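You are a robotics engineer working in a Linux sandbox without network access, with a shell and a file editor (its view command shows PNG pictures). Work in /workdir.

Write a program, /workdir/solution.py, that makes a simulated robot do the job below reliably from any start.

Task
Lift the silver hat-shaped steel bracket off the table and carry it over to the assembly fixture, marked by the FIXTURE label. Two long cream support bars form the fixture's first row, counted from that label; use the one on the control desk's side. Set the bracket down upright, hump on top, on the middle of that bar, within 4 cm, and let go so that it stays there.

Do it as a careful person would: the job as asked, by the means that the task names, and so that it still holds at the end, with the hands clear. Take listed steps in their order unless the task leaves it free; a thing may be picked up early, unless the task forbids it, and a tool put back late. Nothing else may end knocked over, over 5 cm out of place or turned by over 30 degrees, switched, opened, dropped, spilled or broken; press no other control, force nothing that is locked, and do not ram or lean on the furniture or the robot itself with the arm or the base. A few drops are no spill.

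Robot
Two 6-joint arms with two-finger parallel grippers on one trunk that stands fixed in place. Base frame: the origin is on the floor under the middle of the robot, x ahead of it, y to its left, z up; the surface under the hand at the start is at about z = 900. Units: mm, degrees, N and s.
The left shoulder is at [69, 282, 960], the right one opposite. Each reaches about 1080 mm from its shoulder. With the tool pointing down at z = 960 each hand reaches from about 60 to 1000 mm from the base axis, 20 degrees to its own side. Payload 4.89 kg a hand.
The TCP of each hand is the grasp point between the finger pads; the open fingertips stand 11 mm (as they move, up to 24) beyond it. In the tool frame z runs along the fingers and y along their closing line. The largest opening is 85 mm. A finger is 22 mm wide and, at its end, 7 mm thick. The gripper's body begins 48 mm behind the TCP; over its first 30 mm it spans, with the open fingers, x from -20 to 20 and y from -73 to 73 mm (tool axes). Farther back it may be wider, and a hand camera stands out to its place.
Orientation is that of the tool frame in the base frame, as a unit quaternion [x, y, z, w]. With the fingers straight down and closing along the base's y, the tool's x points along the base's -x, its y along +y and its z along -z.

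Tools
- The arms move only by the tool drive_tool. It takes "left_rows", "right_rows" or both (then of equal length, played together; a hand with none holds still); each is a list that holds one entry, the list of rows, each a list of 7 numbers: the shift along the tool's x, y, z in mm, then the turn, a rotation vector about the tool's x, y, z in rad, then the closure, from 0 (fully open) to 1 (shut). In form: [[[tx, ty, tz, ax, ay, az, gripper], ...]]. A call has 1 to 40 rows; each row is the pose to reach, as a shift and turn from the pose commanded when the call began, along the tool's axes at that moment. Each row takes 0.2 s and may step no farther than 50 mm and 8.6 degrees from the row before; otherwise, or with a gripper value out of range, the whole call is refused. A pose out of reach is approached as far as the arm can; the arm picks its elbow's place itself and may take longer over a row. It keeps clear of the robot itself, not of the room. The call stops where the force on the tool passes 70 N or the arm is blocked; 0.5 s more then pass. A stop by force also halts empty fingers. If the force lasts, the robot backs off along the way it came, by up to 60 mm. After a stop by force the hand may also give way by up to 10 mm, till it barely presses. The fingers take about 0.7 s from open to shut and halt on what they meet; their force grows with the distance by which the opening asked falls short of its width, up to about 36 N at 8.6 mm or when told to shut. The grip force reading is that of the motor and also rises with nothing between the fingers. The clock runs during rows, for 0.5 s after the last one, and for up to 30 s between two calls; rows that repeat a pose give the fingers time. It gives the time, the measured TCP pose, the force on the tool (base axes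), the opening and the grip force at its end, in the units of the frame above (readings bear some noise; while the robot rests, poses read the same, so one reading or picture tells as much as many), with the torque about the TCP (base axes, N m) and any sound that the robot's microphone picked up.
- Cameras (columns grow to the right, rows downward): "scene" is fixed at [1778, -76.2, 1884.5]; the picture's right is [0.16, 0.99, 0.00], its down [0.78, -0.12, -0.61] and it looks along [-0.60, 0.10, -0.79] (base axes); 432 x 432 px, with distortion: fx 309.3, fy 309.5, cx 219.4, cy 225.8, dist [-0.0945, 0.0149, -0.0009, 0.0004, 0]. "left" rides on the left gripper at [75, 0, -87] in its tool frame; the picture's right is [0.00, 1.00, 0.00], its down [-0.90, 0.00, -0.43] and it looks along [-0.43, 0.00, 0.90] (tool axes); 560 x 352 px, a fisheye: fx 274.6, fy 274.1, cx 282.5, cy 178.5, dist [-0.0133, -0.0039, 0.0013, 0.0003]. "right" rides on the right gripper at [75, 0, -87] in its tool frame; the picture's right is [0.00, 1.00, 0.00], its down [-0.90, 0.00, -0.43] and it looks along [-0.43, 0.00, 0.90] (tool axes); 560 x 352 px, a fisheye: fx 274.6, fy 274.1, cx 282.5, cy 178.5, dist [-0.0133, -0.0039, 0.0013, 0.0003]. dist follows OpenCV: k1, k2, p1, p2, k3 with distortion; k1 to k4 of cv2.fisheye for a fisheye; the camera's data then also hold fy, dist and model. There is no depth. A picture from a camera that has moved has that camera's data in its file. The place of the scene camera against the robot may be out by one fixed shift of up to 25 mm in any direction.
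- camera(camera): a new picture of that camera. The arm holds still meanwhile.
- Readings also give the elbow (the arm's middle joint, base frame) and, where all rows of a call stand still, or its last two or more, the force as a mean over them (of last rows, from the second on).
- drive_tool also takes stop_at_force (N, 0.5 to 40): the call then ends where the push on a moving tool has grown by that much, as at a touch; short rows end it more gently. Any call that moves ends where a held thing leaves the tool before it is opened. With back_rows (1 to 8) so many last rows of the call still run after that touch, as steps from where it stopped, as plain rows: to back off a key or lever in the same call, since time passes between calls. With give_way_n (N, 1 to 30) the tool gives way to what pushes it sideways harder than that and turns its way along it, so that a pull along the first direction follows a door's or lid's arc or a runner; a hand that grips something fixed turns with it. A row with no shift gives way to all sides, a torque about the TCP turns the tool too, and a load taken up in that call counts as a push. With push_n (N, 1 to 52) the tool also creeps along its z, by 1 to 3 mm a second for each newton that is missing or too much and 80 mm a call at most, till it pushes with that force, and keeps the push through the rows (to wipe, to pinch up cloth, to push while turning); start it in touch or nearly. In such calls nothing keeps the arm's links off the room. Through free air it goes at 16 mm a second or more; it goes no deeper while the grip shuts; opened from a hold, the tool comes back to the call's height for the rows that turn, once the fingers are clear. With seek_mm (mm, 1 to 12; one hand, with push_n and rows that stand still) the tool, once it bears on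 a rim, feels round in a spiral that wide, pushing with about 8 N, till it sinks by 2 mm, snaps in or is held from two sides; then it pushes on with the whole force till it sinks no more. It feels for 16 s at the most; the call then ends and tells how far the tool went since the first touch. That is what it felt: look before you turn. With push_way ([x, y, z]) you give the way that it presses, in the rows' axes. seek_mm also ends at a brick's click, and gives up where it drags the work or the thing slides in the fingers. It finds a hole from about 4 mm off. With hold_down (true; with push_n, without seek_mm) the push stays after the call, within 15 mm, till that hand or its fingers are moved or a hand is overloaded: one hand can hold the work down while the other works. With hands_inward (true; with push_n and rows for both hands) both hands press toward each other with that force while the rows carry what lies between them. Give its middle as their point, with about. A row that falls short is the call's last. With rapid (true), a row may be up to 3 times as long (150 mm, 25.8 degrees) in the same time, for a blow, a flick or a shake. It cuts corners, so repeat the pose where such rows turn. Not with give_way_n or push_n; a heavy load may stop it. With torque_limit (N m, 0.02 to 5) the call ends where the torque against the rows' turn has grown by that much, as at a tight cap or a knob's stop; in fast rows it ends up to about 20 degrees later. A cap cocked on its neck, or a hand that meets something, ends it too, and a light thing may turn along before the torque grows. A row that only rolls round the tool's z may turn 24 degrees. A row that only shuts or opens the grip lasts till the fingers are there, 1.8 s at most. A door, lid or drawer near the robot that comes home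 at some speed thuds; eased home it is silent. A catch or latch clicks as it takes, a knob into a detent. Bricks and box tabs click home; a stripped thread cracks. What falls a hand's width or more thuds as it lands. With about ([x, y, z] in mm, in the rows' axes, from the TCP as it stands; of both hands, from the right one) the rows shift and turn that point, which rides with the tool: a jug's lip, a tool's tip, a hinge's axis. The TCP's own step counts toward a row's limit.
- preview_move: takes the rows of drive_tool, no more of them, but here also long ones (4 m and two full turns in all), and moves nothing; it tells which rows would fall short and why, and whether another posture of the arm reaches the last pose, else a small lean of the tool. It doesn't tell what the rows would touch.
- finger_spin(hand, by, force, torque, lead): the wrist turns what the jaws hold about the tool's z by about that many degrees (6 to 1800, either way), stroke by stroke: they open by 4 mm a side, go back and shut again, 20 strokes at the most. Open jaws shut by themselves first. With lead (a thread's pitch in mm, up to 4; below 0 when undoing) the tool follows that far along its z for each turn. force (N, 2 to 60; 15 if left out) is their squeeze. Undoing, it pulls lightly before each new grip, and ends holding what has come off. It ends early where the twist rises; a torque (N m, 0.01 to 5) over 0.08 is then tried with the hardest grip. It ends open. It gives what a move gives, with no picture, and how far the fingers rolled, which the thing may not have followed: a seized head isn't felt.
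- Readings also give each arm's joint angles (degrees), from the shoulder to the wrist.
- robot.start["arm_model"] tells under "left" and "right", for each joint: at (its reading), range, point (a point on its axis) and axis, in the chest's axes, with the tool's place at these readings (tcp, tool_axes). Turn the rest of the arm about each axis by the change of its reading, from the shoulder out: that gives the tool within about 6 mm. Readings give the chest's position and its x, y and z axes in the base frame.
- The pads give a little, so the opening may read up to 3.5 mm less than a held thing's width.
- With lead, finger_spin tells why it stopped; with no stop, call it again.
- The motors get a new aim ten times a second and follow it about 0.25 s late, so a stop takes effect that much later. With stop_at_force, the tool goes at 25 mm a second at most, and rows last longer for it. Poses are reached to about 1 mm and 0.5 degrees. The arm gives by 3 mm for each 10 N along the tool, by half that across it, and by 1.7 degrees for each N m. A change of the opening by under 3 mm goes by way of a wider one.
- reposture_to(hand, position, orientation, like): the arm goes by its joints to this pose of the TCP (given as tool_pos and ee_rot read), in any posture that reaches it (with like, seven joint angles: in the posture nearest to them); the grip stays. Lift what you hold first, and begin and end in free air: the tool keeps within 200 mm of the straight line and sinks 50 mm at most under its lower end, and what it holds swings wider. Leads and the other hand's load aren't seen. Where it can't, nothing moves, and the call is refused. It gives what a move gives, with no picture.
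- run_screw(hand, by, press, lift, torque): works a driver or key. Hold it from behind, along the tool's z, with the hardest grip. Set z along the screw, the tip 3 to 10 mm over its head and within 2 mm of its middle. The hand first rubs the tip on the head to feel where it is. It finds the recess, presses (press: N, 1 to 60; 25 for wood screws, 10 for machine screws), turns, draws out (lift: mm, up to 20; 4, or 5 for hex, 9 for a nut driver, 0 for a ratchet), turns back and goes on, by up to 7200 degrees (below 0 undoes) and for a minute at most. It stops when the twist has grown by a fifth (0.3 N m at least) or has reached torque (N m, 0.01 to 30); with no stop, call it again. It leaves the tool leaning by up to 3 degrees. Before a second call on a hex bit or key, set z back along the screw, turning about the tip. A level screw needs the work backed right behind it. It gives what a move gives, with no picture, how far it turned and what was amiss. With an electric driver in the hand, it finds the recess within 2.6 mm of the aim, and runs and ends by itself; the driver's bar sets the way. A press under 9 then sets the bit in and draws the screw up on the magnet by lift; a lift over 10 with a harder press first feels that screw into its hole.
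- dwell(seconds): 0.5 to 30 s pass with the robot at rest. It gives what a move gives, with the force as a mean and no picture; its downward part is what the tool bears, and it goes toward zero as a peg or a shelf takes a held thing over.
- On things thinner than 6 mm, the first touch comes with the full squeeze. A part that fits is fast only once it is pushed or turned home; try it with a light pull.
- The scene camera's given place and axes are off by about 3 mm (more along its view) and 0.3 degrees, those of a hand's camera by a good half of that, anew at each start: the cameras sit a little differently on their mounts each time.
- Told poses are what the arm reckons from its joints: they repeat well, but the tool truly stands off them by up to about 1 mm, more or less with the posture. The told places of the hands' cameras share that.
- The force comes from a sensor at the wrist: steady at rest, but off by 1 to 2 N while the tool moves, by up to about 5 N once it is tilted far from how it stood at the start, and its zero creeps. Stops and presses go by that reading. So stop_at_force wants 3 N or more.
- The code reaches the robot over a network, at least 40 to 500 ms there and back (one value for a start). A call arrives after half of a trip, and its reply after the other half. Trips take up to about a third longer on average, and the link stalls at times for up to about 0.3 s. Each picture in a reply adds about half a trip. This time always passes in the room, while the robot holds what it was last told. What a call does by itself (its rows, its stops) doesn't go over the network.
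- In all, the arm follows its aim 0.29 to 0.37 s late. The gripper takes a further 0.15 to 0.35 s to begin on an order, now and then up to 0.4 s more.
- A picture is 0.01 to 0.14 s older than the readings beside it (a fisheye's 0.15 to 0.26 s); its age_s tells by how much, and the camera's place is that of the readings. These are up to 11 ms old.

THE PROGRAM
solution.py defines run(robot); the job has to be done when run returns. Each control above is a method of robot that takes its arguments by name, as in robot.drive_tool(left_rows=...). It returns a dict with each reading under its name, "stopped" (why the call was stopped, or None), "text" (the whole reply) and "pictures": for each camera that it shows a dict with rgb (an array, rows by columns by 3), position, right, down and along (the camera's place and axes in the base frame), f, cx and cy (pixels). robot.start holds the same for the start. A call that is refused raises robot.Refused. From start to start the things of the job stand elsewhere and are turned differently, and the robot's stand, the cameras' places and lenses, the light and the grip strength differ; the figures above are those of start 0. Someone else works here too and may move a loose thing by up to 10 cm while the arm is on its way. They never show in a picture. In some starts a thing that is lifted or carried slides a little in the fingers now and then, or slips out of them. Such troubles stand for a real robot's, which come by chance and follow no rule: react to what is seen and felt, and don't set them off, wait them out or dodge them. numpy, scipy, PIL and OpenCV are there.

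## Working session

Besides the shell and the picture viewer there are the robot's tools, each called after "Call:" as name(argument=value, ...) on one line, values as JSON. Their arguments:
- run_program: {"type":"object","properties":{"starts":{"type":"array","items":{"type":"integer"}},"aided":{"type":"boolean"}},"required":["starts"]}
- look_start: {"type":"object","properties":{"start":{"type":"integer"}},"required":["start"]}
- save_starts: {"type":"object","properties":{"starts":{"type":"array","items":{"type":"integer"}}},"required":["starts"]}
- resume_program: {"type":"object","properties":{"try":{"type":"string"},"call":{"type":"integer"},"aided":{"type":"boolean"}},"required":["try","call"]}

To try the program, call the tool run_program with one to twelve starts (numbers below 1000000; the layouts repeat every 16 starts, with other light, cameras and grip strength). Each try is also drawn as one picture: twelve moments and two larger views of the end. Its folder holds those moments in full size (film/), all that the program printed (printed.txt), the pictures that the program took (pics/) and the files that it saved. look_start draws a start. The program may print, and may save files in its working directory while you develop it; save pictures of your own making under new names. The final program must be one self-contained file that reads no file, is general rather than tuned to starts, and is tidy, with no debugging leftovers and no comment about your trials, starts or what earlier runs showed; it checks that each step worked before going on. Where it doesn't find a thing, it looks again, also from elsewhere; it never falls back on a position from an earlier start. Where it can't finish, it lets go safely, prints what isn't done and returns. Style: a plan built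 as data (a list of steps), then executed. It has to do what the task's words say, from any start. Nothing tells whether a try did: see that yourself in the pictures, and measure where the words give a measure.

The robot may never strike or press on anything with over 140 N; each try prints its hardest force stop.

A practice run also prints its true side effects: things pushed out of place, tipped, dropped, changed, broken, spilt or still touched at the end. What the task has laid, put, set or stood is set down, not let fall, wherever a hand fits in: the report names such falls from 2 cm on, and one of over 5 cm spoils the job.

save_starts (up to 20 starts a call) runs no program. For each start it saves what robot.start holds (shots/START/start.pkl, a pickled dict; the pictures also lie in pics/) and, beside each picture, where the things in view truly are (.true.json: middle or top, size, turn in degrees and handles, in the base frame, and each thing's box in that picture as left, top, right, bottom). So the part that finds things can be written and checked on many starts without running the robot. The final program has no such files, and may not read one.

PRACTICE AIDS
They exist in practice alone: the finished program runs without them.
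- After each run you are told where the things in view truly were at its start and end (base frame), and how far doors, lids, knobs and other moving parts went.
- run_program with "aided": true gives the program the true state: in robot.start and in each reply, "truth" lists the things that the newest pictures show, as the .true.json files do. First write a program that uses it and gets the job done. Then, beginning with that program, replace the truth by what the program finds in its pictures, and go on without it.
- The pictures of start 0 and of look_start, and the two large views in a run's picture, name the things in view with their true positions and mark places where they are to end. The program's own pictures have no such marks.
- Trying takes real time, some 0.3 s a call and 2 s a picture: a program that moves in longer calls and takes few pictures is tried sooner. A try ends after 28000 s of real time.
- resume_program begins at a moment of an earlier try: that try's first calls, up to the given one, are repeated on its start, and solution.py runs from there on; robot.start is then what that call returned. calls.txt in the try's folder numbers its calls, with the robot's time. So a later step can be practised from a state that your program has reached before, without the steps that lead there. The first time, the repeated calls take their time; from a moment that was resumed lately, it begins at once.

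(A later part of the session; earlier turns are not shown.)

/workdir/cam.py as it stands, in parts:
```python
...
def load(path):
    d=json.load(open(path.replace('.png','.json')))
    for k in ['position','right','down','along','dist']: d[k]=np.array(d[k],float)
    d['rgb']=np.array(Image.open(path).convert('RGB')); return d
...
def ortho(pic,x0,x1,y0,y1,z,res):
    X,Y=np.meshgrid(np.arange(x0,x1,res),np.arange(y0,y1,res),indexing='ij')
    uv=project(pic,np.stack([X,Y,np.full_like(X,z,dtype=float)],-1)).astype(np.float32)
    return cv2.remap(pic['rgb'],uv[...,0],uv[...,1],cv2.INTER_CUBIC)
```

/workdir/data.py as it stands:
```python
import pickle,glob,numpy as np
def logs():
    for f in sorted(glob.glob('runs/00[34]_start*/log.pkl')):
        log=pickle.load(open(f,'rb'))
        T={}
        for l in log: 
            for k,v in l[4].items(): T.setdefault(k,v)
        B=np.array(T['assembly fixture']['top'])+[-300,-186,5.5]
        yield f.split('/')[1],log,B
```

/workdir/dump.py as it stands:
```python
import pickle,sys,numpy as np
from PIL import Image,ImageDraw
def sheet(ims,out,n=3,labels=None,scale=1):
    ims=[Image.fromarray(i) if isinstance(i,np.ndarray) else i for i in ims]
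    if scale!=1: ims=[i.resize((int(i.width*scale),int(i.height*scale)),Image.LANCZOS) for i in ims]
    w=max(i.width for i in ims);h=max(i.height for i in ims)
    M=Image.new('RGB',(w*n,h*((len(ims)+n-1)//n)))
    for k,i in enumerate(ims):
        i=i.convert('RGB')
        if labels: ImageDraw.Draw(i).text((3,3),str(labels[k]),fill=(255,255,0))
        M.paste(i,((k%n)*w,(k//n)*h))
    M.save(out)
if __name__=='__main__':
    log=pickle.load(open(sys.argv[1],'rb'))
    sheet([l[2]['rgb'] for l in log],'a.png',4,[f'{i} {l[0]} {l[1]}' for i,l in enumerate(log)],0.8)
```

View /workdir/a.png

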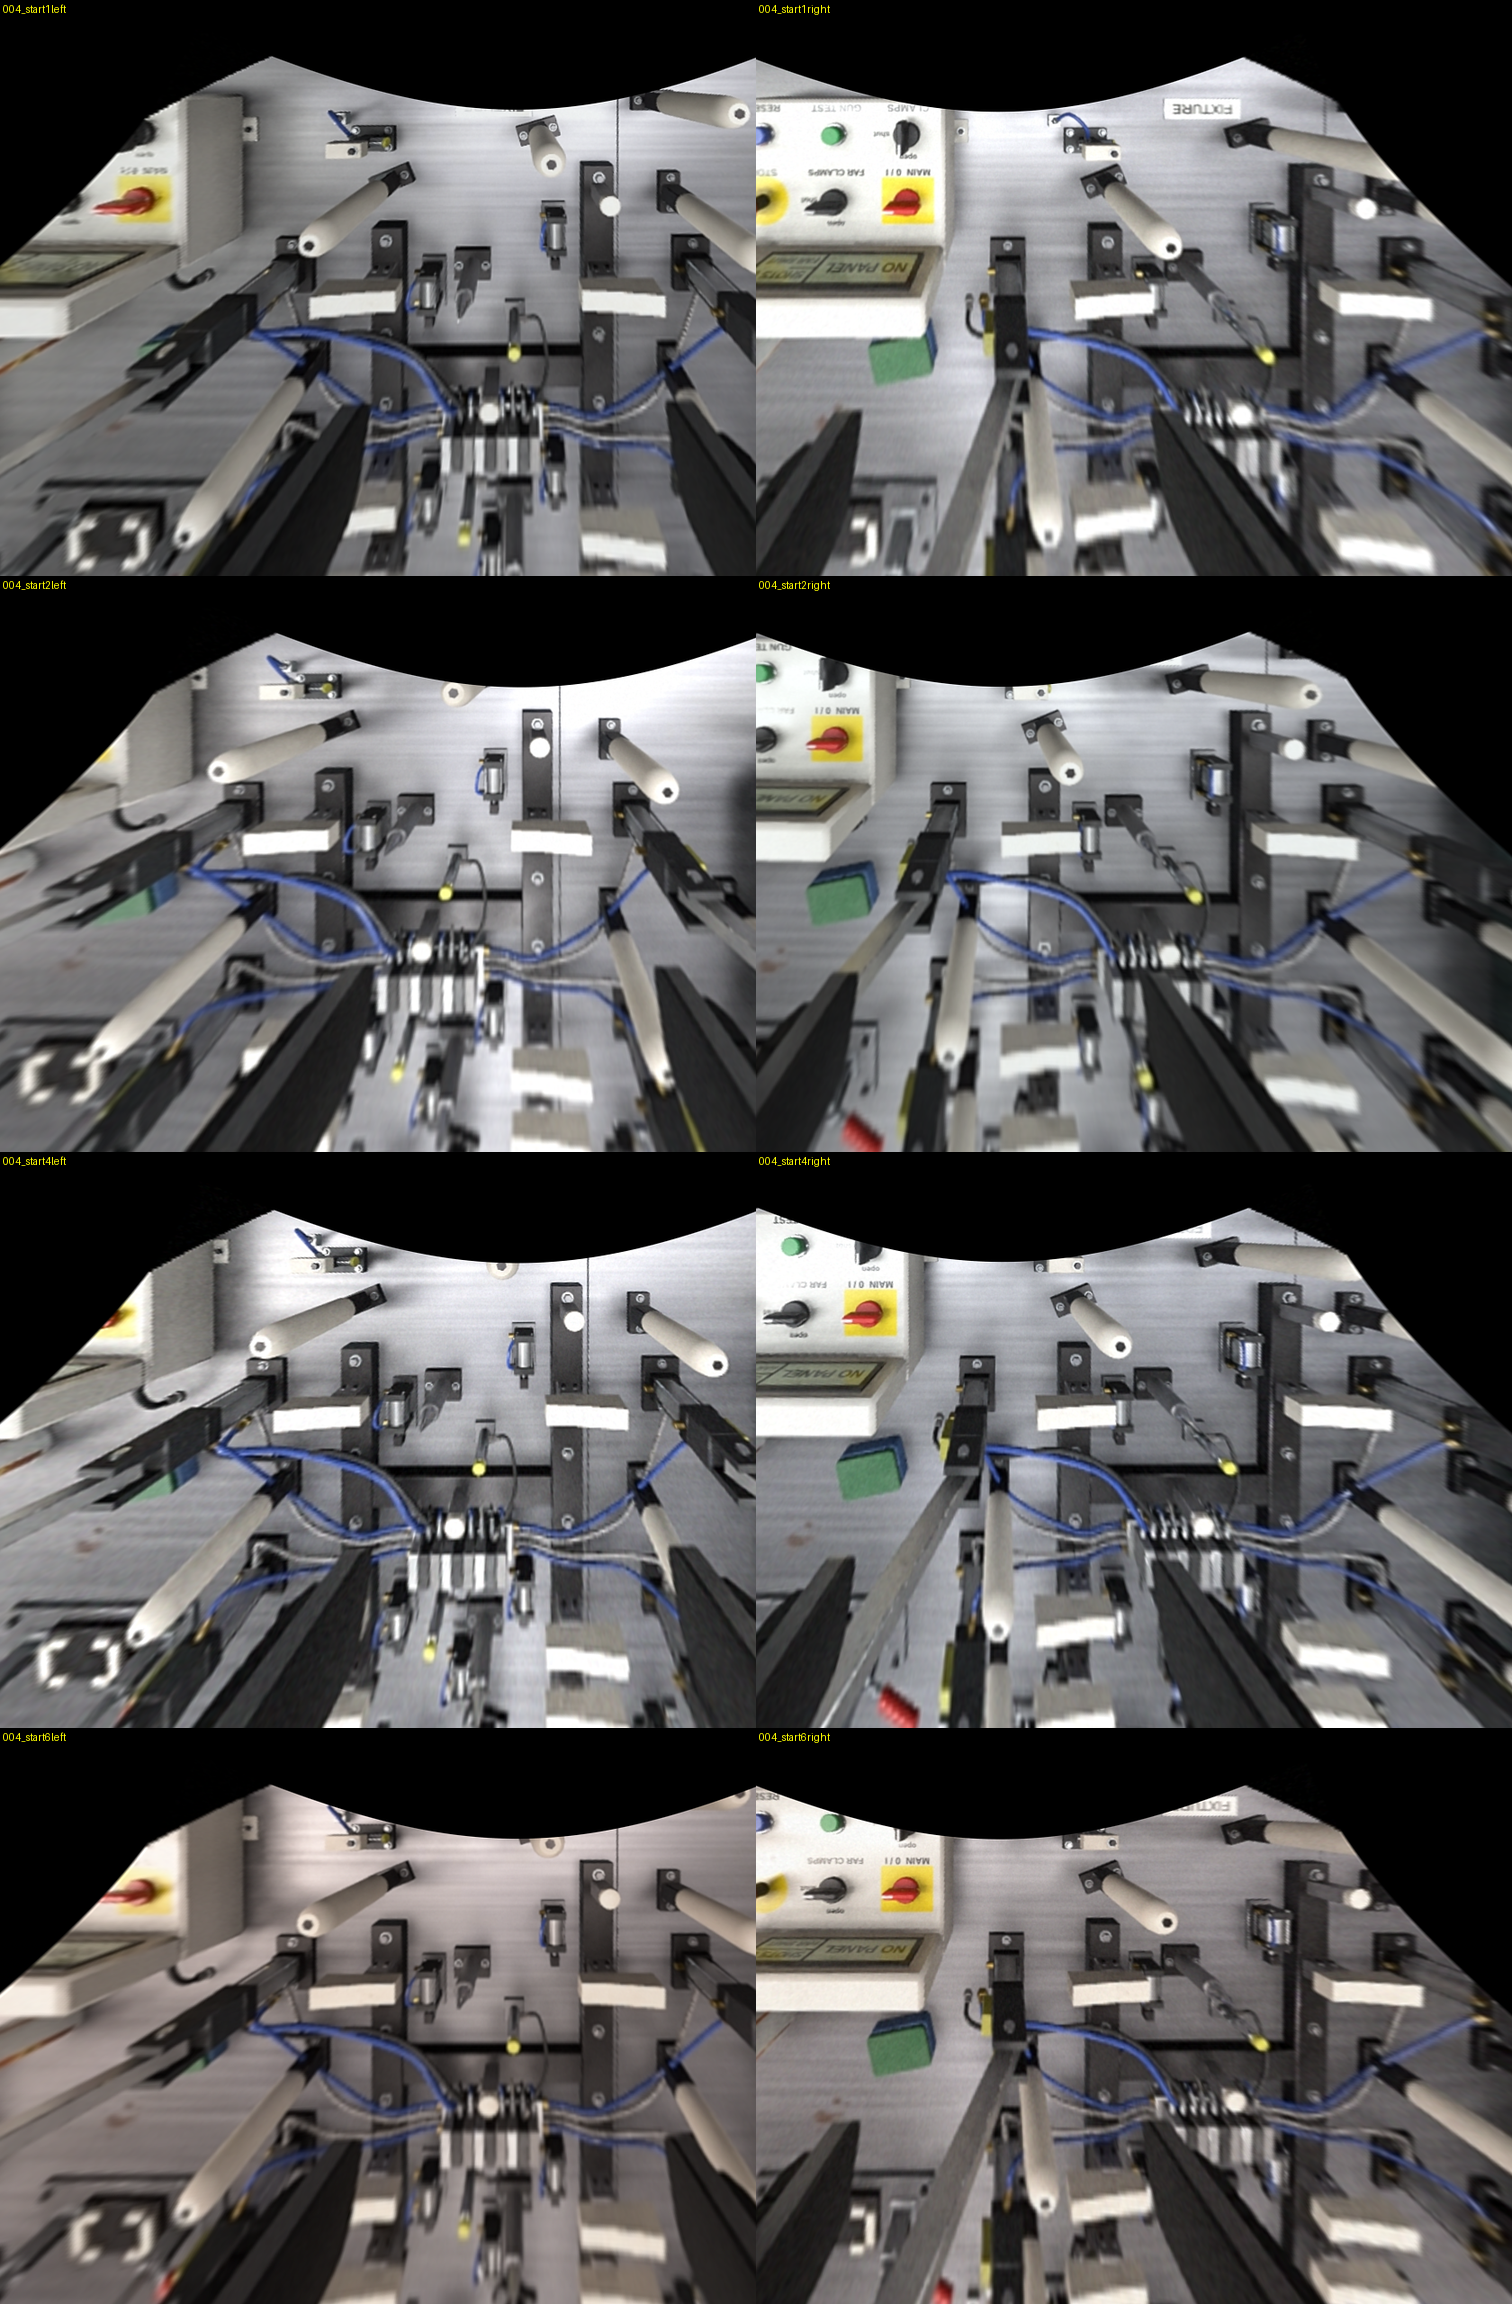

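```bash
cd /workdir && python - <<'E'
import numpy as np,cv2
from cam import *
from data import logs
from dump import sheet
ims=[];lab=[]
for n,log,B in logs():
    if n not in('004_start1','004_start2','004_start7'): continue
    for l in [l for l in log if l[0]=='bar']:
        o=ortho(l[2],B[0]-60,B[0]+50,B[1]-90,B[1]+90,975,0.25)
        for y in(-55,0,55): cv2.line(o,(int((y+90)*4),0),(int((y+90)*4),40),(255,0,0),1)
        for x in(-15,0,15): cv2.line(o,(0,int((x+60)*4)),(60,int((x+60)*4)),(255,0,0),1)
        ims.append(o); lab.append(n+l[1]+str(np.round(l[2]['position']-B)))
sheet(ims,'a.png',2,lab,1)
E
```

```text
(no output)
```

View /workdir/a.png

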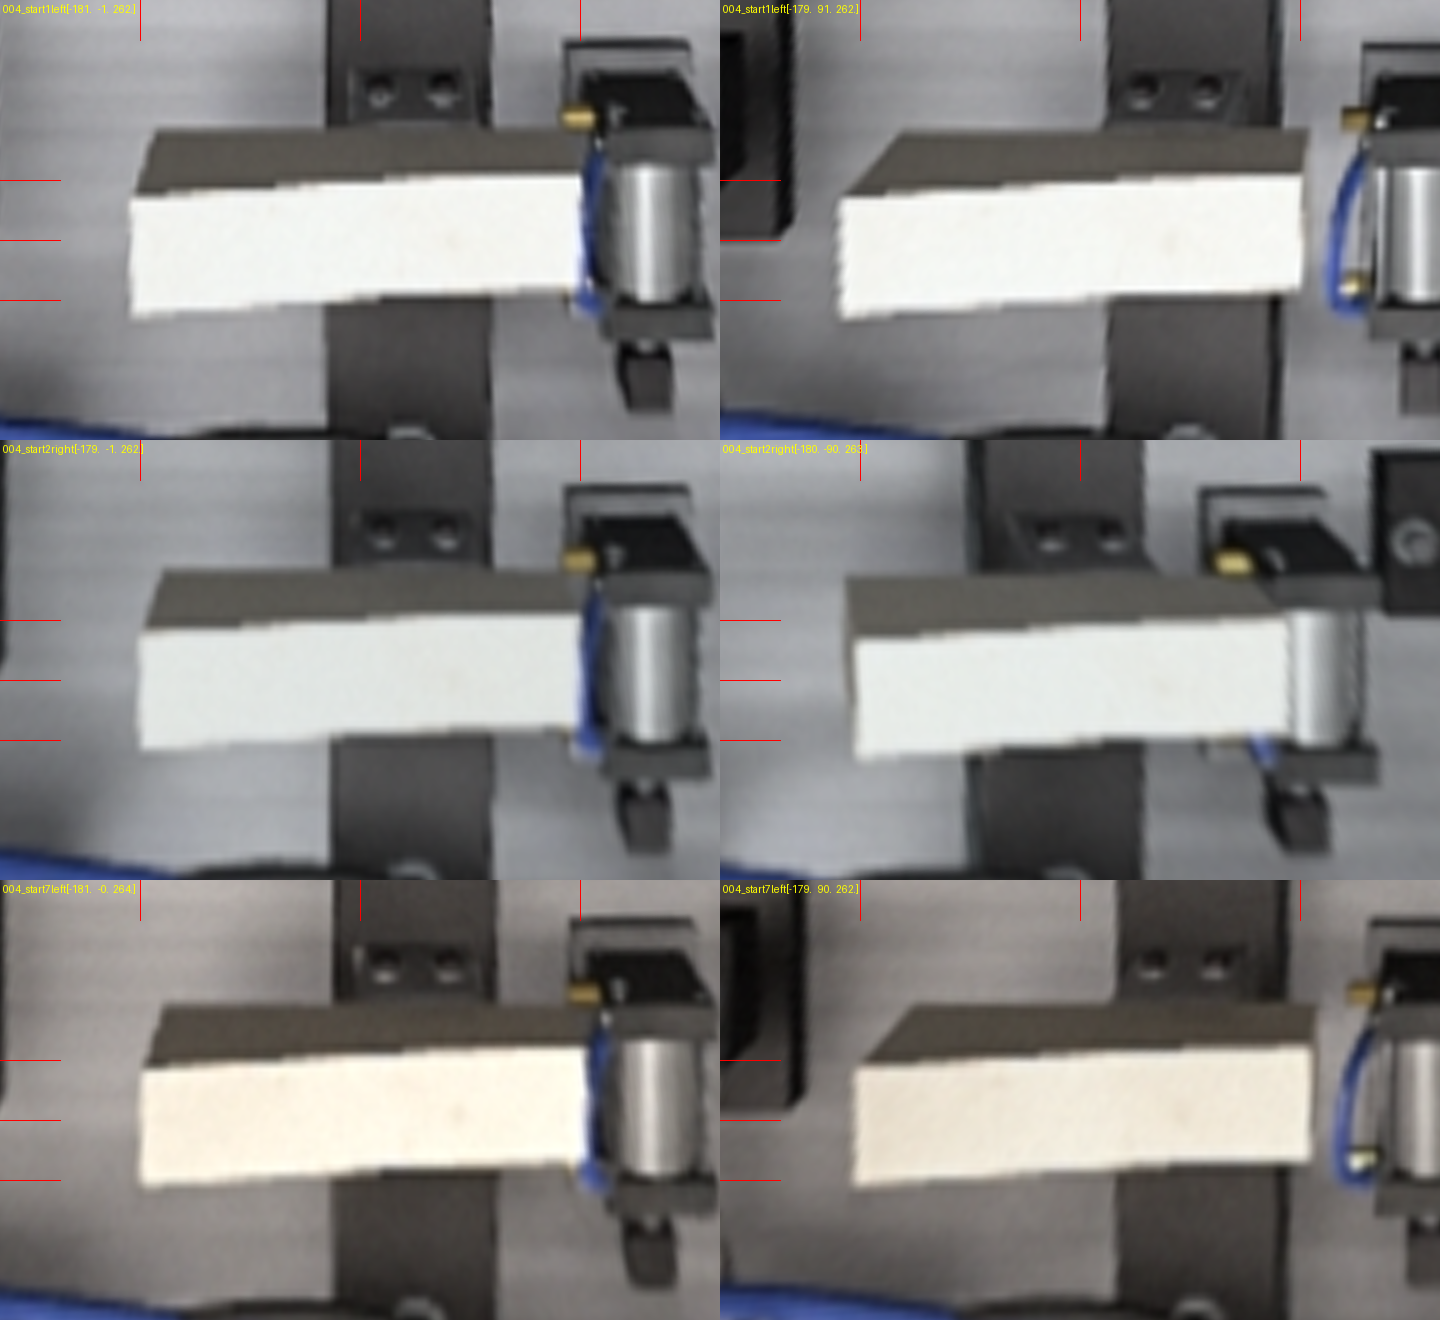

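```bash
cd /workdir && mkdir -p src && cat > src/a_vision.py <<'E'
from collections import namedtuple

import cv2
import numpy as np
from scipy import ndimage
from scipy.spatial.transform import Rotation

TABLE = 900.0
UP = np.array([0.0, 0.0, 1.0])


# ---------------------------------------------------------------- frames

def turn(axis, degrees):
    return Rotation.from_euler(axis, degrees, degrees=True).as_matrix()


class Pose(namedtuple("Pose", "p R")):
    """A place and an orientation."""

    def __matmul__(self, other):
        return Pose(self.p + self.R @ other.p, self.R @ other.R)

    def inverse(self):
        return Pose(-self.R.T @ self.p, self.R.T)

    def of(self, points):
        return self.p + np.asarray(points, float) @ self.R.T

    def moved(self, shift):
        return Pose(self.p + shift, self.R)

    @property
    def yaw(self):
        return np.degrees(np.arctan2(self.R[1, 0], self.R[0, 0]))


def tool_down(place, yaw=0.0, lean=0.0):
    """The tool pointing down; at yaw 0 its camera is on the robot's side, and lean raises its gaze."""
    return Pose(np.array(place, float), turn("z", yaw) @ turn("y", 180.0 - lean))


def angle_between(a, b):
    return np.degrees(np.arccos(np.clip(a @ b, -1.0, 1.0)))


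# ---------------------------------------------------------------- pictures

def edge_field(rgb, blur):
    """Edge direction as a doubled angle; its length nears 1 on any clear edge of light or tint."""
    rgb = np.sqrt(rgb + 10.0)
    light = cv2.GaussianBlur(rgb.mean(axis=2), (0, 0), blur) / 0.07
    tint = cv2.GaussianBlur(rgb[..., 1] - rgb[..., 0], (0, 0), 1.4 * blur) / 0.03
    xx = yy = xy = 0.0
    for channel in (light, tint):
        gx, gy = (cv2.Sobel(channel, cv2.CV_32F, *d, scale=0.125) for d in ((1, 0), (0, 1)))
        xx, yy, xy = xx + gx * gx, yy + gy * gy, xy + gx * gy
    return np.dstack([xx - yy, 2.0 * xy]) / (xx + yy + 1.0)[..., None]


class View:
    """A hand camera's picture, with the gripper's own outline masked."""

    def __init__(self, picture, tool, gap):
        self.picture = picture
        self.tool = tool
        self.eye = np.array(picture["position"], float)
        self.axes = np.array([picture[k] for k in ("right", "down", "along")], float)
        self.rgb = picture["rgb"].astype(np.float32)
        rows, columns = np.indices(self.rgb.shape[:2])
        valid = (np.hypot(columns - picture["cx"], rows - picture["cy"]) < picture["f"]).astype(np.uint8)
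        valid[:3] = valid[-3:] = valid[:, :3] = valid[:, -3:] = 0
        for part in gripper_outline(gap):
            cv2.fillConvexPoly(valid, cv2.convexHull(self.project(tool.of(part)).astype(np.int32)), 0)
        self.valid = valid.astype(np.float32)
        self.edges = np.dstack([edge_field(self.rgb, 1.0) * self.valid[..., None], self.valid])

    def project(self, points):
        x, y, z = np.moveaxis((points - self.eye) @ self.axes.T, -1, 0)
        off_axis = np.maximum(np.hypot(x, y), 1e-6)
        angle = np.arctan2(off_axis, z)
        scale = angle * np.polyval([*self.picture["dist"][3::-1], 1.0], angle * angle) / off_axis
        return np.stack([self.picture["cx"] + self.picture["f"] * x * scale,
                         self.picture["cy"] + self.picture["fy"] * y * scale], axis=-1).astype(np.float32)

    @staticmethod
    def sample(image, pixels):
        return cv2.remap(image, pixels, None, cv2.INTER_LINEAR)

    def plan_view(self, grid, z):
        """The picture and its mask as they would lie on the level plane at height z."""
        pixels = self.project(grid.points(z))
        reach = np.linalg.norm(np.append(grid.middle, z) - self.eye)
        blur = max(0.3, 0.4 * grid.step * self.picture["f"] / reach)
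        valid = cv2.erode(self.sample(self.valid, pixels), np.ones((5, 5))) > 0.99
        return self.sample(cv2.GaussianBlur(self.rgb, (0, 0), blur), pixels), valid


def gripper_outline(gap):
    """Convex parts of the gripper that its own camera sees, as corner points in the tool frame."""
    tip = fingertip(gap) + 1.0
    parts = [[(x, y, -40.0) for x in (-20, 22) for y in np.linspace(-75, 75, 7)] + [(20.0, 0.0, -70.0)]]
    for side in (-1, 1):
        inner = gap / 2.0 - 1.0
        parts.append([(x, side * (inner + y), z) for x in (-13, 13) for y, z in ((0, tip), (10, tip), (0, tip - 42), (18, tip - 30))])
        parts.append([(x, side * y, z) for x in (-16, 16) for y, z in ((inner, tip - 36), (inner + 30, tip - 30), (75, -60), (10, -50))])
    return parts


def fingertip(gap):
    """How far the fingertips stand beyond the TCP."""
    return np.interp(gap, [0.0, 44.0, 66.0, 85.0], [24.5, 22.5, 18.0, 11.0])


class Grid:
    """A level raster; rows run along x and columns along y."""

    def __init__(self, middle, reach, step):
        self.middle, self.step = np.array(middle[:2], float), step
        self.xs, self.ys = (m + np.arange(-r, r + step / 2, step) for m, r in zip(self.middle, np.broadcast_to(reach, 2)))
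        self.shape = (len(self.xs), len(self.ys))

    def points(self, z):
        x, y = np.meshgrid(self.xs, self.ys, indexing="ij")
        return np.dstack([x, y, np.full_like(x, z)])

    def peaks(self, score, apart, count):
        """Indices of the highest local maxima."""
        top = np.argwhere((score == ndimage.maximum_filter(score, int(apart / self.step) | 1)) & (score > 0))
        return [tuple(i) for i in top[np.argsort(-score[tuple(top.T)])[:count]]]

    def place(self, index, z):
        return np.array([self.xs[index[0]], self.ys[index[1]], z])
E
cat > t_mask.py <<'E'
exec(open('src/a_vision.py').read())
import pickle
from data import logs
from dump import sheet
def mk(l):
    pic=l[2]; ax=np.array([pic['right'],pic['down'],pic['along']])
    # tool from the camera mount
    C=np.array([[0,1,0],[-.9,0,-.4329],[-.4329,0,.9]]); C/=np.linalg.norm(C,axis=1)[:,None]
    R=ax.T@C; p=np.array(pic['position'])-R@[75,0,-87]
    gap={'fix':85,'survey':85,'bar':85,'high':85,'mid':66.4,'low':66.4,'at':66.4,'open':66.4,'placed':66.4}.get(l[0],43.7)
    return View(pic,Pose(p,R),gap)
if __name__=='__main__':
    log=pickle.load(open('runs/004_start2/log.pkl','rb'))
    print(log[3][3].keys())
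    ims=[]
    for i in (3,7,9,11):
        v=mk(log[i]); o=v.rgb.copy(); o[v.valid==0,0]+=70; ims.append(np.clip(o,0,255).astype(np.uint8))
        e=v.edges; h=np.dstack([(np.degrees(np.arctan2(e[...,1],e[...,0]))%360)/2,np.full(e.shape[:2],255),np.hypot(e[...,0],e[...,1])*255]).astype(np.uint8); ims.append(cv2.cvtColor(h,cv2.COLOR_HSV2RGB))
    sheet(ims,'a.png',2,None,1.3)
E
python t_mask.py
```

```text
dict_keys(['stopped', 'text', 'taken', 'truth'])
```

View /workdir/a.png

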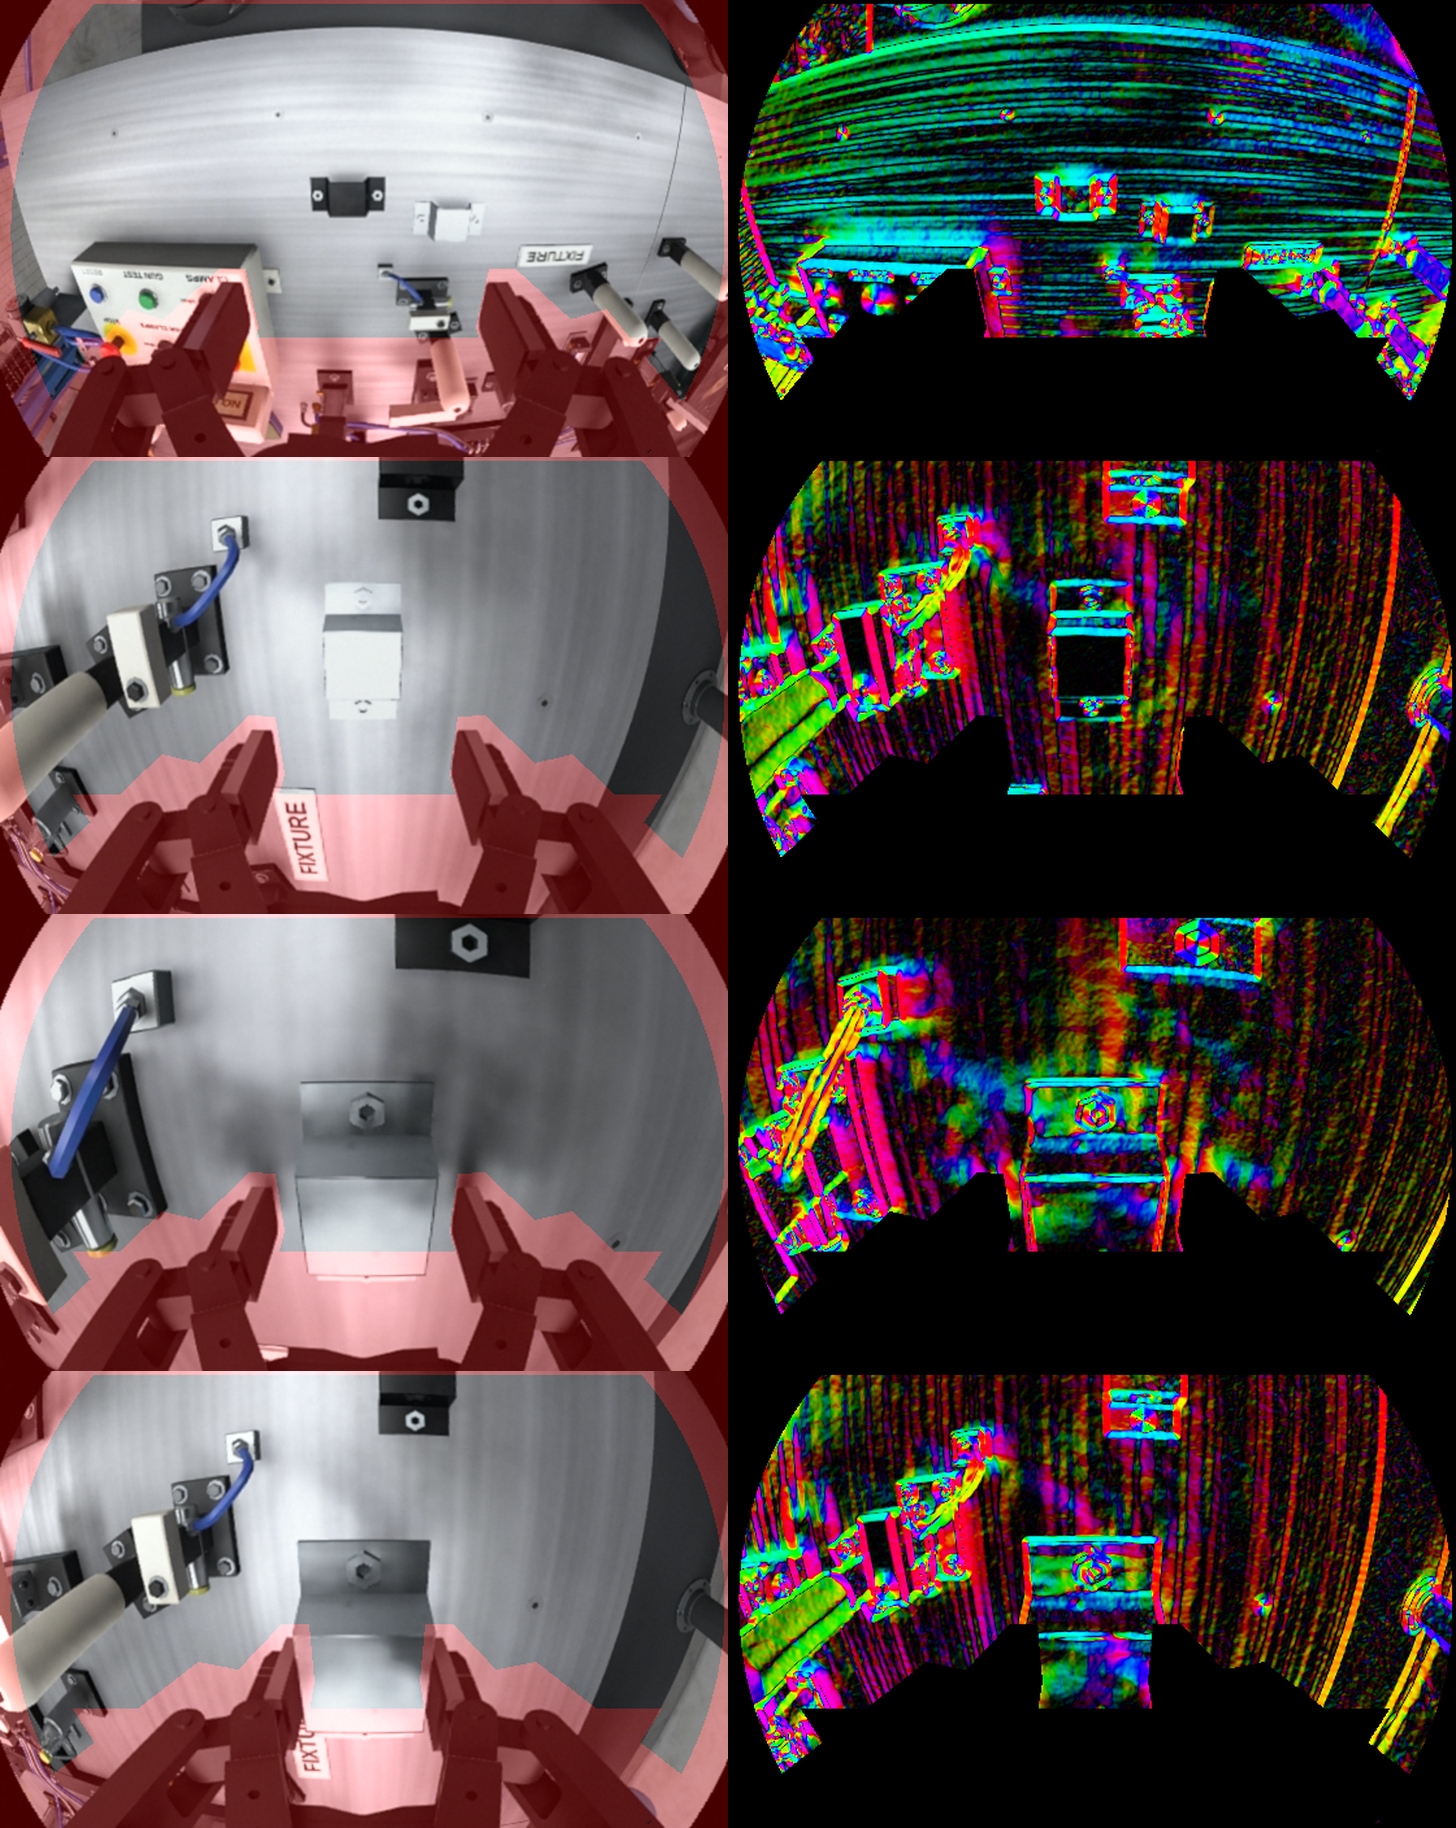

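```bash
cd /workdir && python - <<'E'
s=open('src/a_vision.py').read()
s=s.replace('''    parts = [[(x, y, -40.0) for x in (-20, 22) for y in np.linspace(-75, 75, 7)] + [(20.0, 0.0, -70.0)]]
''','''    parts = [[(x, y, -60.0) for x in (-5, 30) for y in (-45, 0, 45)]]
''')
s=s.replace('''((inner, tip - 36), (inner + 30, tip - 30), (75, -60), (10, -50))''','''((inner, tip - 36), (inner + 26, tip - 40), (70, -65), (15, -65))''')
s=s.replace('''    light = cv2.GaussianBlur(rgb.mean(axis=2), (0, 0), blur) / 0.07
    tint = cv2.GaussianBlur(rgb[..., 1] - rgb[..., 0], (0, 0), 1.4 * blur) / 0.03''','''    light = cv2.GaussianBlur(rgb.mean(axis=2), (0, 0), blur) / PAR['l']
    tint = cv2.GaussianBlur(rgb[..., 1] - rgb[..., 0], (0, 0), 1.4 * blur) / PAR['t']''')
s=s.replace('''    return np.dstack([xx - yy, 2.0 * xy]) / (xx + yy + 1.0)[..., None]''','''    around = cv2.GaussianBlur(xx + yy, (0, 0), PAR['s'])
    return np.dstack([xx - yy, 2.0 * xy]) * (1 + .35 * PAR['k']) / (xx + yy + PAR['k'] * around + 1.0)[..., None]''')
s=s.replace("TABLE = 900.0","TABLE = 900.0\nPAR=dict(l=.1,t=.03,s=4,k=2)")
open('src/a_vision.py','w').write(s)
E
cat > src/b_shapes.py <<'E'


# ---------------------------------------------------------------- outlines

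class Outline:
    """Points along the straight edges of a shape, each with its edge's direction."""

    def __init__(self, edges, spacing=4.0):
        points, ways = [], []
        for a, b in np.array(edges, float):
            length = np.linalg.norm(b - a)
            count = max(2, round(length / spacing))
            points += [a + (b - a) * (i + 0.5) / count for i in range(count)]
            ways += [(b - a) / length] * count
        self.points, self.ways = np.array(points), np.array(ways)

    def seen_from(self, eye):
        return np.ones(len(self.points), bool)

    def support(self, views, places, turns):
        """For each pose, the mean agreement of the pictures' edges with this outline (1 at best)."""
        total, count = np.zeros(len(places)), 0.0
        for view in views:
            seen = self.seen_from(turns[0].T @ (view.eye - places[0]))
            points = places[:, None] + self.points[seen] @ turns.transpose(0, 2, 1)
            pixels = view.project(points)
            du, dv = np.moveaxis(view.project(points + self.ways[seen] @ turns.transpose(0, 2, 1)) - pixels, -1, 0)
            cos2, sin2, valid = np.moveaxis(view.sample(view.edges, pixels), -1, 0)
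            total += ((cos2 * (dv * dv - du * du) - sin2 * 2.0 * du * dv) / (du * du + dv * dv + 1e-9)).sum(axis=1)
            count += valid[0].sum()
        return total / max(count, 0.4 * len(self.points))

    def fit(self, views, pose, spread):
        """Climb to the best pose nearby; spread is the search width in x, y, z (mm) and about them (degrees)."""
        spread = np.array(spread, float)
        scatter = np.random.default_rng(0)
        count = 30 * np.count_nonzero(spread)
        for shrink in (1.0, 0.8, 0.6, 0.4, 0.3, 0.2, 0.12, 0.07):
            steps = scatter.normal(size=(count, 6)) * spread * shrink
            steps[0] = 0.0
            places = pose.p + steps[:, :3]
            turns = Rotation.from_rotvec(steps[:, 3:], degrees=True).as_matrix() @ pose.R
            scores = self.support(views, places, turns)
            best = np.argmax(scores)
            pose = Pose(places[best], turns[best])
        return pose, scores[best]


class Hat(Outline):
    """The bracket: x along it, y across it, z toward the hump's top, origin in the middle of its box."""

    LENGTH, WIDTH, HEIGHT = 90.0, 44.0, 22.0
    PROFILE = np.array([(-45, -9.7), (-25.3, -9.7), (-21, 10.3), (21, 10.3), (25.3, -9.7), (45, -9.7)])

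    def __init__(self):
        half = self.WIDTH / 2.0
        rims = [[(x, y, z) for x, z in self.PROFILE] for y in (-half, half)]
        super().__init__([pair for rim in rims for pair in zip(rim, rim[1:])] + list(zip(*rims)))
        self.faces = np.array([(a[0] + (b[0] - a[0]) * t, y, a[1] + (b[1] - a[1]) * t)
                               for a, b in zip(self.PROFILE, self.PROFILE[1:]) for t in (0.25, 0.75) for y in (-15, -10, 10, 15)])

    def hidden(self, points, eye):
        """Which points the sheet itself hides from the eye."""
        rays = eye - points
        hidden = np.zeros(len(points), bool)
        for a, b in zip(self.PROFILE, self.PROFILE[1:]):
            normal = np.array([a[1] - b[1], b[0] - a[0]])
            share = (a - points[:, ::2]) @ normal / (rays[:, ::2] @ normal + 1e-9)
            hits = points + share[:, None] * rays
            hidden |= ((share * np.linalg.norm(rays, axis=1) > 2.0) & (np.abs(hits[:, 1]) < self.WIDTH / 2.0)
                       & (np.abs((hits[:, ::2] - a) @ (b - a) / ((b - a) @ (b - a)) - 0.5) < 0.5))
        return hidden

    def seen_from(self, eye):
        return ~self.hidden(self.points, eye)


HAT = Hat()
RESTS = {"upright": Pose(np.array([0.0, 0.0, Hat.HEIGHT / 2.0]), np.eye(3)),
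         "upside down": Pose(np.array([0.0, 0.0, Hat.HEIGHT / 2.0]), turn("x", 180.0)),
         "on its side": Pose(np.array([0.0, 0.0, Hat.WIDTH / 2.0]), turn("x", 90.0))}


def level_edges(views, grid, z):
    """The edge fields of all views on one level plane, averaged."""
    total, count = np.zeros((*grid.shape, 2), np.float32), np.zeros(grid.shape, np.float32)
    for view in views:
        rgb, valid = view.plan_view(grid, z)
        total += edge_field(rgb, 0.7) * valid[..., None]
        count += valid
    return total / np.maximum(count, 1.0)[..., None] * np.sqrt(count / len(views))[..., None]


def level_matches(outline, rest, fields, grid, yaws):
    """Slide the level edges of a resting outline over the planes; the best score and yaw at each place."""
    points, ways = rest.of(outline.points), outline.ways @ rest.R.T
    level = np.abs(ways[:, 2]) < 0.1
    half = int(np.linalg.norm(points[:, :2], axis=1).max() / grid.step) + 2
    scores = []
    for yaw in yaws:
        cells = np.rint(points @ turn("z", yaw).T / grid.step).astype(int) + half
        doubled = 2.0 * (np.arctan2(ways[:, 1], ways[:, 0]) + np.radians(yaw))
        score = 0.0
        for height, field in fields.items():
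            on = level & (np.abs(points[:, 2] - height) < 3.0)
            for channel, weights in enumerate((np.cos(doubled), -np.sin(doubled))):
                if on.any():
                    kernel = np.zeros((2 * half + 1, 2 * half + 1), np.float32)
                    np.add.at(kernel, (cells[on, 0], cells[on, 1]), weights[on] / level.sum())
                    score = score + cv2.filter2D(field[..., channel], -1, kernel, borderType=cv2.BORDER_CONSTANT)
        scores.append(score)
    return np.max(scores, axis=0), np.array(yaws)[np.argmax(scores, axis=0)]


Sighting = namedtuple("Sighting", "pose score shade")


def shade_of(views, pose):
    """Brightness of the bracket's faces against the table around it."""
    ring = pose.p * (1, 1, 0) + [(65.0 * np.cos(a), 65.0 * np.sin(a), TABLE) for a in np.linspace(0.0, 6.0, 24)]
    ratios = []
    for view in views:
        faces = pose.of(HAT.faces[~HAT.hidden(HAT.faces, pose.inverse().of(view.eye))])
        greys = []
        for points in (faces, ring):
            pixels = view.project(points)[None]
            greys.append(view.sample(view.rgb, pixels)[0].mean(axis=1)[view.sample(view.valid, pixels)[0] > 0.99])
        if min(map(len, greys)) >= 6:
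            ratios.append(np.percentile(greys[0], 60) / np.percentile(greys[1], 70))
    return min(ratios, default=0.0)


def brackets_on_table(views, grid, rests, allowed=None):
    """All hat shapes that rest on the table in one of the given ways, the clearest first."""
    heights = (1.0, Hat.HEIGHT - 1.0) + ((Hat.WIDTH,) if "on its side" in rests else ())
    fields = {height: level_edges(views, grid, TABLE + height) for height in heights}
    found = []
    for name in rests:
        score, yaw = level_matches(HAT, RESTS[name], fields, grid, range(0, 360 if name == "on its side" else 180, 5))
        if allowed is not None:
            score = score * allowed(grid.points(TABLE))
        for index in grid.peaks(score, 24.0, 8):
            pose, support = HAT.fit(views, Pose(grid.place(index, TABLE), turn("z", yaw[index])) @ RESTS[name], (2.5, 2.5, 0, 0, 0, 2.5))
            found.append(Sighting(pose, support, shade_of(views, pose)))
    found.sort(key=lambda s: -s.score)
    return [s for i, s in enumerate(found) if all(np.linalg.norm(s.pose.p - t.pose.p) > 40.0 for t in found[:i])]
E
cat > t_br.py <<'E'
import sys,time
exec(open('t_mask.py').read().split("if __name__")[0]); exec(open('src/b_shapes.py').read())
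for a in sys.argv[1:]:
    k,v=a.split('='); PAR[k]=float(v)
def err(s,t):
    return np.linalg.norm(s.pose.p[:2]-t['centre'][:2]),(s.pose.yaw-t['yaw']+90)%180-90
for n,log,B in logs():
    for tags in (['survey'],['high'],['mid'],['low'],['at']):
        ls=[l for l in log if l[0] in tags][:2 if tags==['survey'] else 1]
        if not ls: continue
        T=ls[-1][4]; sv=T['silver hat bracket']; bk=T.get('black hat bracket')
        t0=time.time(); views=[mk(l) for l in ls]
        g=Grid((380,0),(230,400),2.5) if tags==['survey'] else Grid(sv['centre'],180,2.5)
        f=brackets_on_table(views,g,['upright'],lambda P:(P[...,0]<B[0]-200)&(P[...,0]>B[0]-550))
        out=[]
        for s in f[:4]:
            e=err(s,sv); k=err(s,bk) if bk else (99,0)
            out.append(('S(%.1f,%.1f)'%e if e[0]<15 else 'K' if k[0]<15 else 'x%s'%np.round(s.pose.p[:2]-B[:2]))+' %.2f/%.2f'%(s.score,s.shade))
        print(n,tags[0],'%.1fs'%(time.time()-t0),' | '.join(out))
E
python t_br.py
```

```text
003_start0 survey 0.6s K 0.63/0.31 | S(2.2,0.2) 0.50/1.01 | x[-529.   -2.] 0.25/0.86 | x[-408.  148.] 0.20/0.96
003_start0 high 0.2s S(1.7,-0.3) 0.71/1.04 | x[-404.  108.] 0.28/0.98 | x[-405.  179.] 0.24/1.04 | x[-342.  360.] 0.23/0.97
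003_start0 mid 0.3s S(1.2,-0.2) 0.75/0.94 | x[-430.  103.] 0.20/1.02 | x[-404.  137.] 0.18/1.01 | x[-378.  419.] 0.17/1.00
003_start0 low 0.3s S(1.0,0.3) 0.68/0.79 | x[-401.  351.] 0.20/1.11 | x[-426.  248.] 0.17/1.03 | x[-380.  418.] 0.17/0.93
003_start0 at 0.2s S(1.2,-0.1) 0.75/0.76 | x[-401.  345.] 0.20/1.07 | x[-423.  255.] 0.15/1.09 | x[-334.   91.] 0.13/0.94
003_start1 survey 0.6s K 0.41/0.34 | S(2.9,1.8) 0.32/1.00 | x[-231.  246.] 0.23/0.92 | x[-271. -331.] 0.22/0.67
003_start1 high 0.3s S(0.9,0.8) 0.55/1.03 | x[-526.  130.] 0.33/0.92 | x[-526.  246.] 0.28/0.90 | x[-407.  136.] 0.23/0.99
003_start1 mid 0.3s S(1.0,-0.1) 0.71/1.13 | x[-524.  189.] 0.27/1.01 | x[-506.  253.] 0.20/0.81 | x[-476.  142.] 0.10/0.91
003_start1 low 0.3s S(14.8,0.0) 0.35/1.06 | x[-522.  191.] 0.15/0.97 | x[-369.  286.] 0.08/0.93
003_start1 at 0.3s S(1.8,2.2) 0.48/0.83 | x[-506.  253.] 0.14/0.96 | x[-368.  286.] 0.08/0.89 | x[-416.  286.] 0.07/1.16
003_start3 survey 0.6s S(1.0,0.2) 0.63/1.11 | K 0.58/0.25 | x[-525. -144.] 0.28/0.83 | x[-406.  159.] 0.26/1.00
003_start3 high 0.3s x[-261.  170.] 0.35/0.00 | x[-262.   32.] 0.00/0.00 | x[-262.  -46.] 0.00/0.00 | x[-260. -118.] 0.00/0.00
003_start3 mid 0.2s x[-261.  166.] 0.33/0.00 | x[-257.   35.] 0.06/0.00
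003_start3 low 0.2s x[-262.  186.] 0.23/1.03 | x[-255.   79.] 0.13/0.00 | x[-228.  124.] 0.04/0.86
003_start3 at 0.3s S(6.6,-1.7) 0.39/0.69 | x[-439.  -50.] 0.36/1.32 | x[-250.  -29.] 0.17/0.72 | x[-504.   59.] 0.16/1.17
004_start1 survey 0.6s K 0.41/0.34 | S(2.9,1.8) 0.32/1.00 | x[-231.  246.] 0.23/0.92 | x[-271. -331.] 0.22/0.67
004_start1 high 0.3s S(0.8,0.5) 0.59/1.04 | x[-525.   80.] 0.33/0.86 | x[-526.  245.] 0.27/0.89 | x[-407.  135.] 0.23/0.96
004_start1 mid 0.3s S(1.1,-0.1) 0.68/1.11 | x[-525.  189.] 0.26/1.01 | x[-506.  253.] 0.19/0.82
004_start1 low 0.3s S(14.6,0.7) 0.32/1.05 | x[-485.  258.] 0.16/1.04 | x[-522.  186.] 0.15/1.01 | x[-522.  233.] 0.14/0.45
004_start1 at 0.2s x[-507.  253.] 0.14/0.96 | x[-368.  286.] 0.08/0.88 | x[-416.  284.] 0.08/1.15
004_start2 survey 0.6s K 0.52/0.25 | S(2.7,-0.9) 0.45/1.03 | x[-476.  199.] 0.25/0.95 | x[-528. -131.] 0.25/0.89
004_start2 high 0.3s K 0.83/0.16 | S(1.8,-0.0) 0.55/1.03 | x[-326.  176.] 0.26/0.98 | x[-415.   19.] 0.16/0.92
004_start2 mid 0.3s S(2.8,-0.5) 0.66/1.10 | x[-348.  -88.] 0.28/1.01 | x[-322.  168.] 0.25/0.95 | x[-216.   -3.] 0.23/0.40
004_start2 low 0.3s K 0.70/0.13 | S(2.3,-0.2) 0.59/1.03 | x[-350.  -42.] 0.30/0.52 | x[-221.  -28.] 0.22/0.82
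004_start2 at 0.3s S(1.4,0.5) 0.62/0.88 | x[-206.  -11.] 0.22/0.41 | x[-349.  -43.] 0.21/0.52 | x[-303.  -55.] 0.13/1.27
004_start3 survey 0.6s S(1.0,0.2) 0.63/1.11 | K 0.58/0.25 | x[-525. -144.] 0.28/0.83 | x[-406.  159.] 0.26/1.00
004_start3 high 0.2s S(1.3,0.0) 0.75/1.07 | x[-405.  172.] 0.23/1.04 | x[-405.  116.] 0.18/0.93 | x[-429.  -69.] 0.14/0.97
004_start3 mid 0.2s S(1.1,0.2) 0.75/1.12 | x[-447.  -43.] 0.21/0.84 | x[-275.   -1.] 0.20/0.81 | x[-518.  -26.] 0.17/0.67
004_start3 low 0.3s S(1.2,-0.0) 0.73/0.96 | x[-283.   -5.] 0.21/0.75 | x[-442.  -28.] 0.17/1.12 | x[-286.  -48.] 0.13/1.04
004_start3 at 0.3s S(1.3,-0.4) 0.73/0.77 | x[-437.  -31.] 0.23/0.92 | x[-293.  -10.] 0.17/0.93 | x[-251.  -29.] 0.17/0.71
004_start4 survey 0.6s K 0.47/0.56 | S(2.5,-1.6) 0.35/0.88 | x[-528.  145.] 0.28/0.90 | x[-528.  -45.] 0.28/0.96
004_start4 high 0.2s S(2.5,-0.2) 0.51/1.00 | x[-508.   21.] 0.34/1.00 | x[-526.  108.] 0.25/1.00 | x[-527.  228.] 0.23/1.00
004_start4 mid 0.2s S(1.9,0.2) 0.72/1.15 | x[-525.   -7.] 0.25/0.96
004_start4 low 0.2s S(1.6,0.1) 0.59/1.17 | x[-505.    8.] 0.23/0.88 | x[-417.  -26.] 0.10/1.02 | x[-367.  -18.] 0.08/1.06
004_start4 at 0.2s x[-491.   79.] 0.29/1.05 | x[-524.    6.] 0.13/1.28 | x[-417.  -14.] 0.10/1.00
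004_start5 survey 0.6s K 0.58/0.51 | S(0.8,0.0) 0.52/0.94 | x[-524. -186.] 0.28/0.87 | x[-405.  110.] 0.20/0.99
004_start5 high 0.3s S(2.7,0.2) 0.71/1.15 | K 0.61/0.20 | x[-530.    9.] 0.35/0.85 | x[-522.  174.] 0.26/1.07
004_start5 mid 0.2s K 0.70/0.31 | S(1.8,-0.4) 0.65/1.09 | x[-526.   90.] 0.36/1.10 | x[-531.   12.] 0.19/0.83
004_start5 low 0.2s S(1.4,-0.9) 0.86/1.01 | K 0.65/0.42 | x[-527.   31.] 0.26/1.07
004_start5 at 0.2s S(2.2,0.4) 0.58/0.76 | x[-388.    2.] 0.35/0.38 | x[-518.  230.] 0.24/0.96 | x[-504.   57.] 0.19/0.94
004_start6 survey 0.6s S(2.7,0.2) 0.58/1.14 | K 0.53/0.22 | x[-527.   -4.] 0.31/0.92 | x[-527.  -47.] 0.30/0.91
004_start6 high 0.3s S(1.5,-0.3) 0.74/1.15 | x[-527.  -38.] 0.34/0.92 | x[-527.   56.] 0.19/0.95 | x[-425.  -46.] 0.19/1.07
004_start6 mid 0.3s S(1.9,-0.0) 0.72/1.15 | x[-465.  145.] 0.15/0.74 | x[-523.  168.] 0.15/0.64 | x[-481.   81.] 0.14/1.04
004_start6 low 0.3s x[-440.   95.] 0.28/1.12 | x[-466.  145.] 0.20/0.66 | x[-323.  155.] 0.18/1.01 | x[-521.   95.] 0.15/1.37
004_start6 at 0.2s S(3.3,1.3) 0.44/0.54 | x[-468.  143.] 0.19/0.64 | x[-330.  166.] 0.16/1.10 | x[-412.  205.] 0.06/0.97
004_start7 survey 0.6s K 0.52/0.59 | S(1.0,3.2) 0.45/1.05 | x[-527.  415.] 0.30/1.00 | x[-526.   49.] 0.24/0.86
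004_start7 high 0.3s K 0.77/0.21 | S(2.9,-0.2) 0.65/1.14 | x[-412.   89.] 0.30/0.94 | x[-368.   14.] 0.26/1.02
004_start7 mid 0.3s K 0.81/0.15 | S(2.7,-0.1) 0.69/1.05 | x[-412.   89.] 0.50/1.03 | x[-367.   13.] 0.25/1.03
004_start7 low 0.3s K 0.76/0.13 | x[-412.   90.] 0.57/0.31 | x[-328.  117.] 0.55/0.72 | x[-235.  232.] 0.21/1.25
004_start7 at 0.2s K 0.89/0.20 | x[-200.  281.] 0.50/0.18 | x[-415.  -24.] 0.28/0.99 | S(13.8,-0.0) 0.27/0.90
004_start9 survey 0.6s K 0.62/0.34 | S(4.7,-0.1) 0.52/0.95 | x[-527.  412.] 0.31/1.01 | x[-529. -101.] 0.26/0.92
004_start9 high 0.2s S(5.0,-0.2) 0.78/1.12 | x[-532. -152.] 0.29/0.94 | x[-529.  131.] 0.23/1.05 | x[-492. -153.] 0.15/1.06
004_start9 mid 0.2s S(2.3,-0.4) 0.73/1.15 | x[-530.   49.] 0.26/1.13 | x[-475.   38.] 0.25/1.05 | x[-549.  -25.] 0.15/0.81
004_start9 low 0.2s S(2.0,-0.4) 0.71/0.98 | x[-526.   42.] 0.18/1.15 | x[-525.  -74.] 0.15/0.94 | x[-549.  -25.] 0.13/0.30
004_start9 at 0.3s S(2.6,-0.4) 0.68/0.86 | x[-551.  -43.] 0.21/0.33 | x[-452. -127.] 0.10/0.92
```

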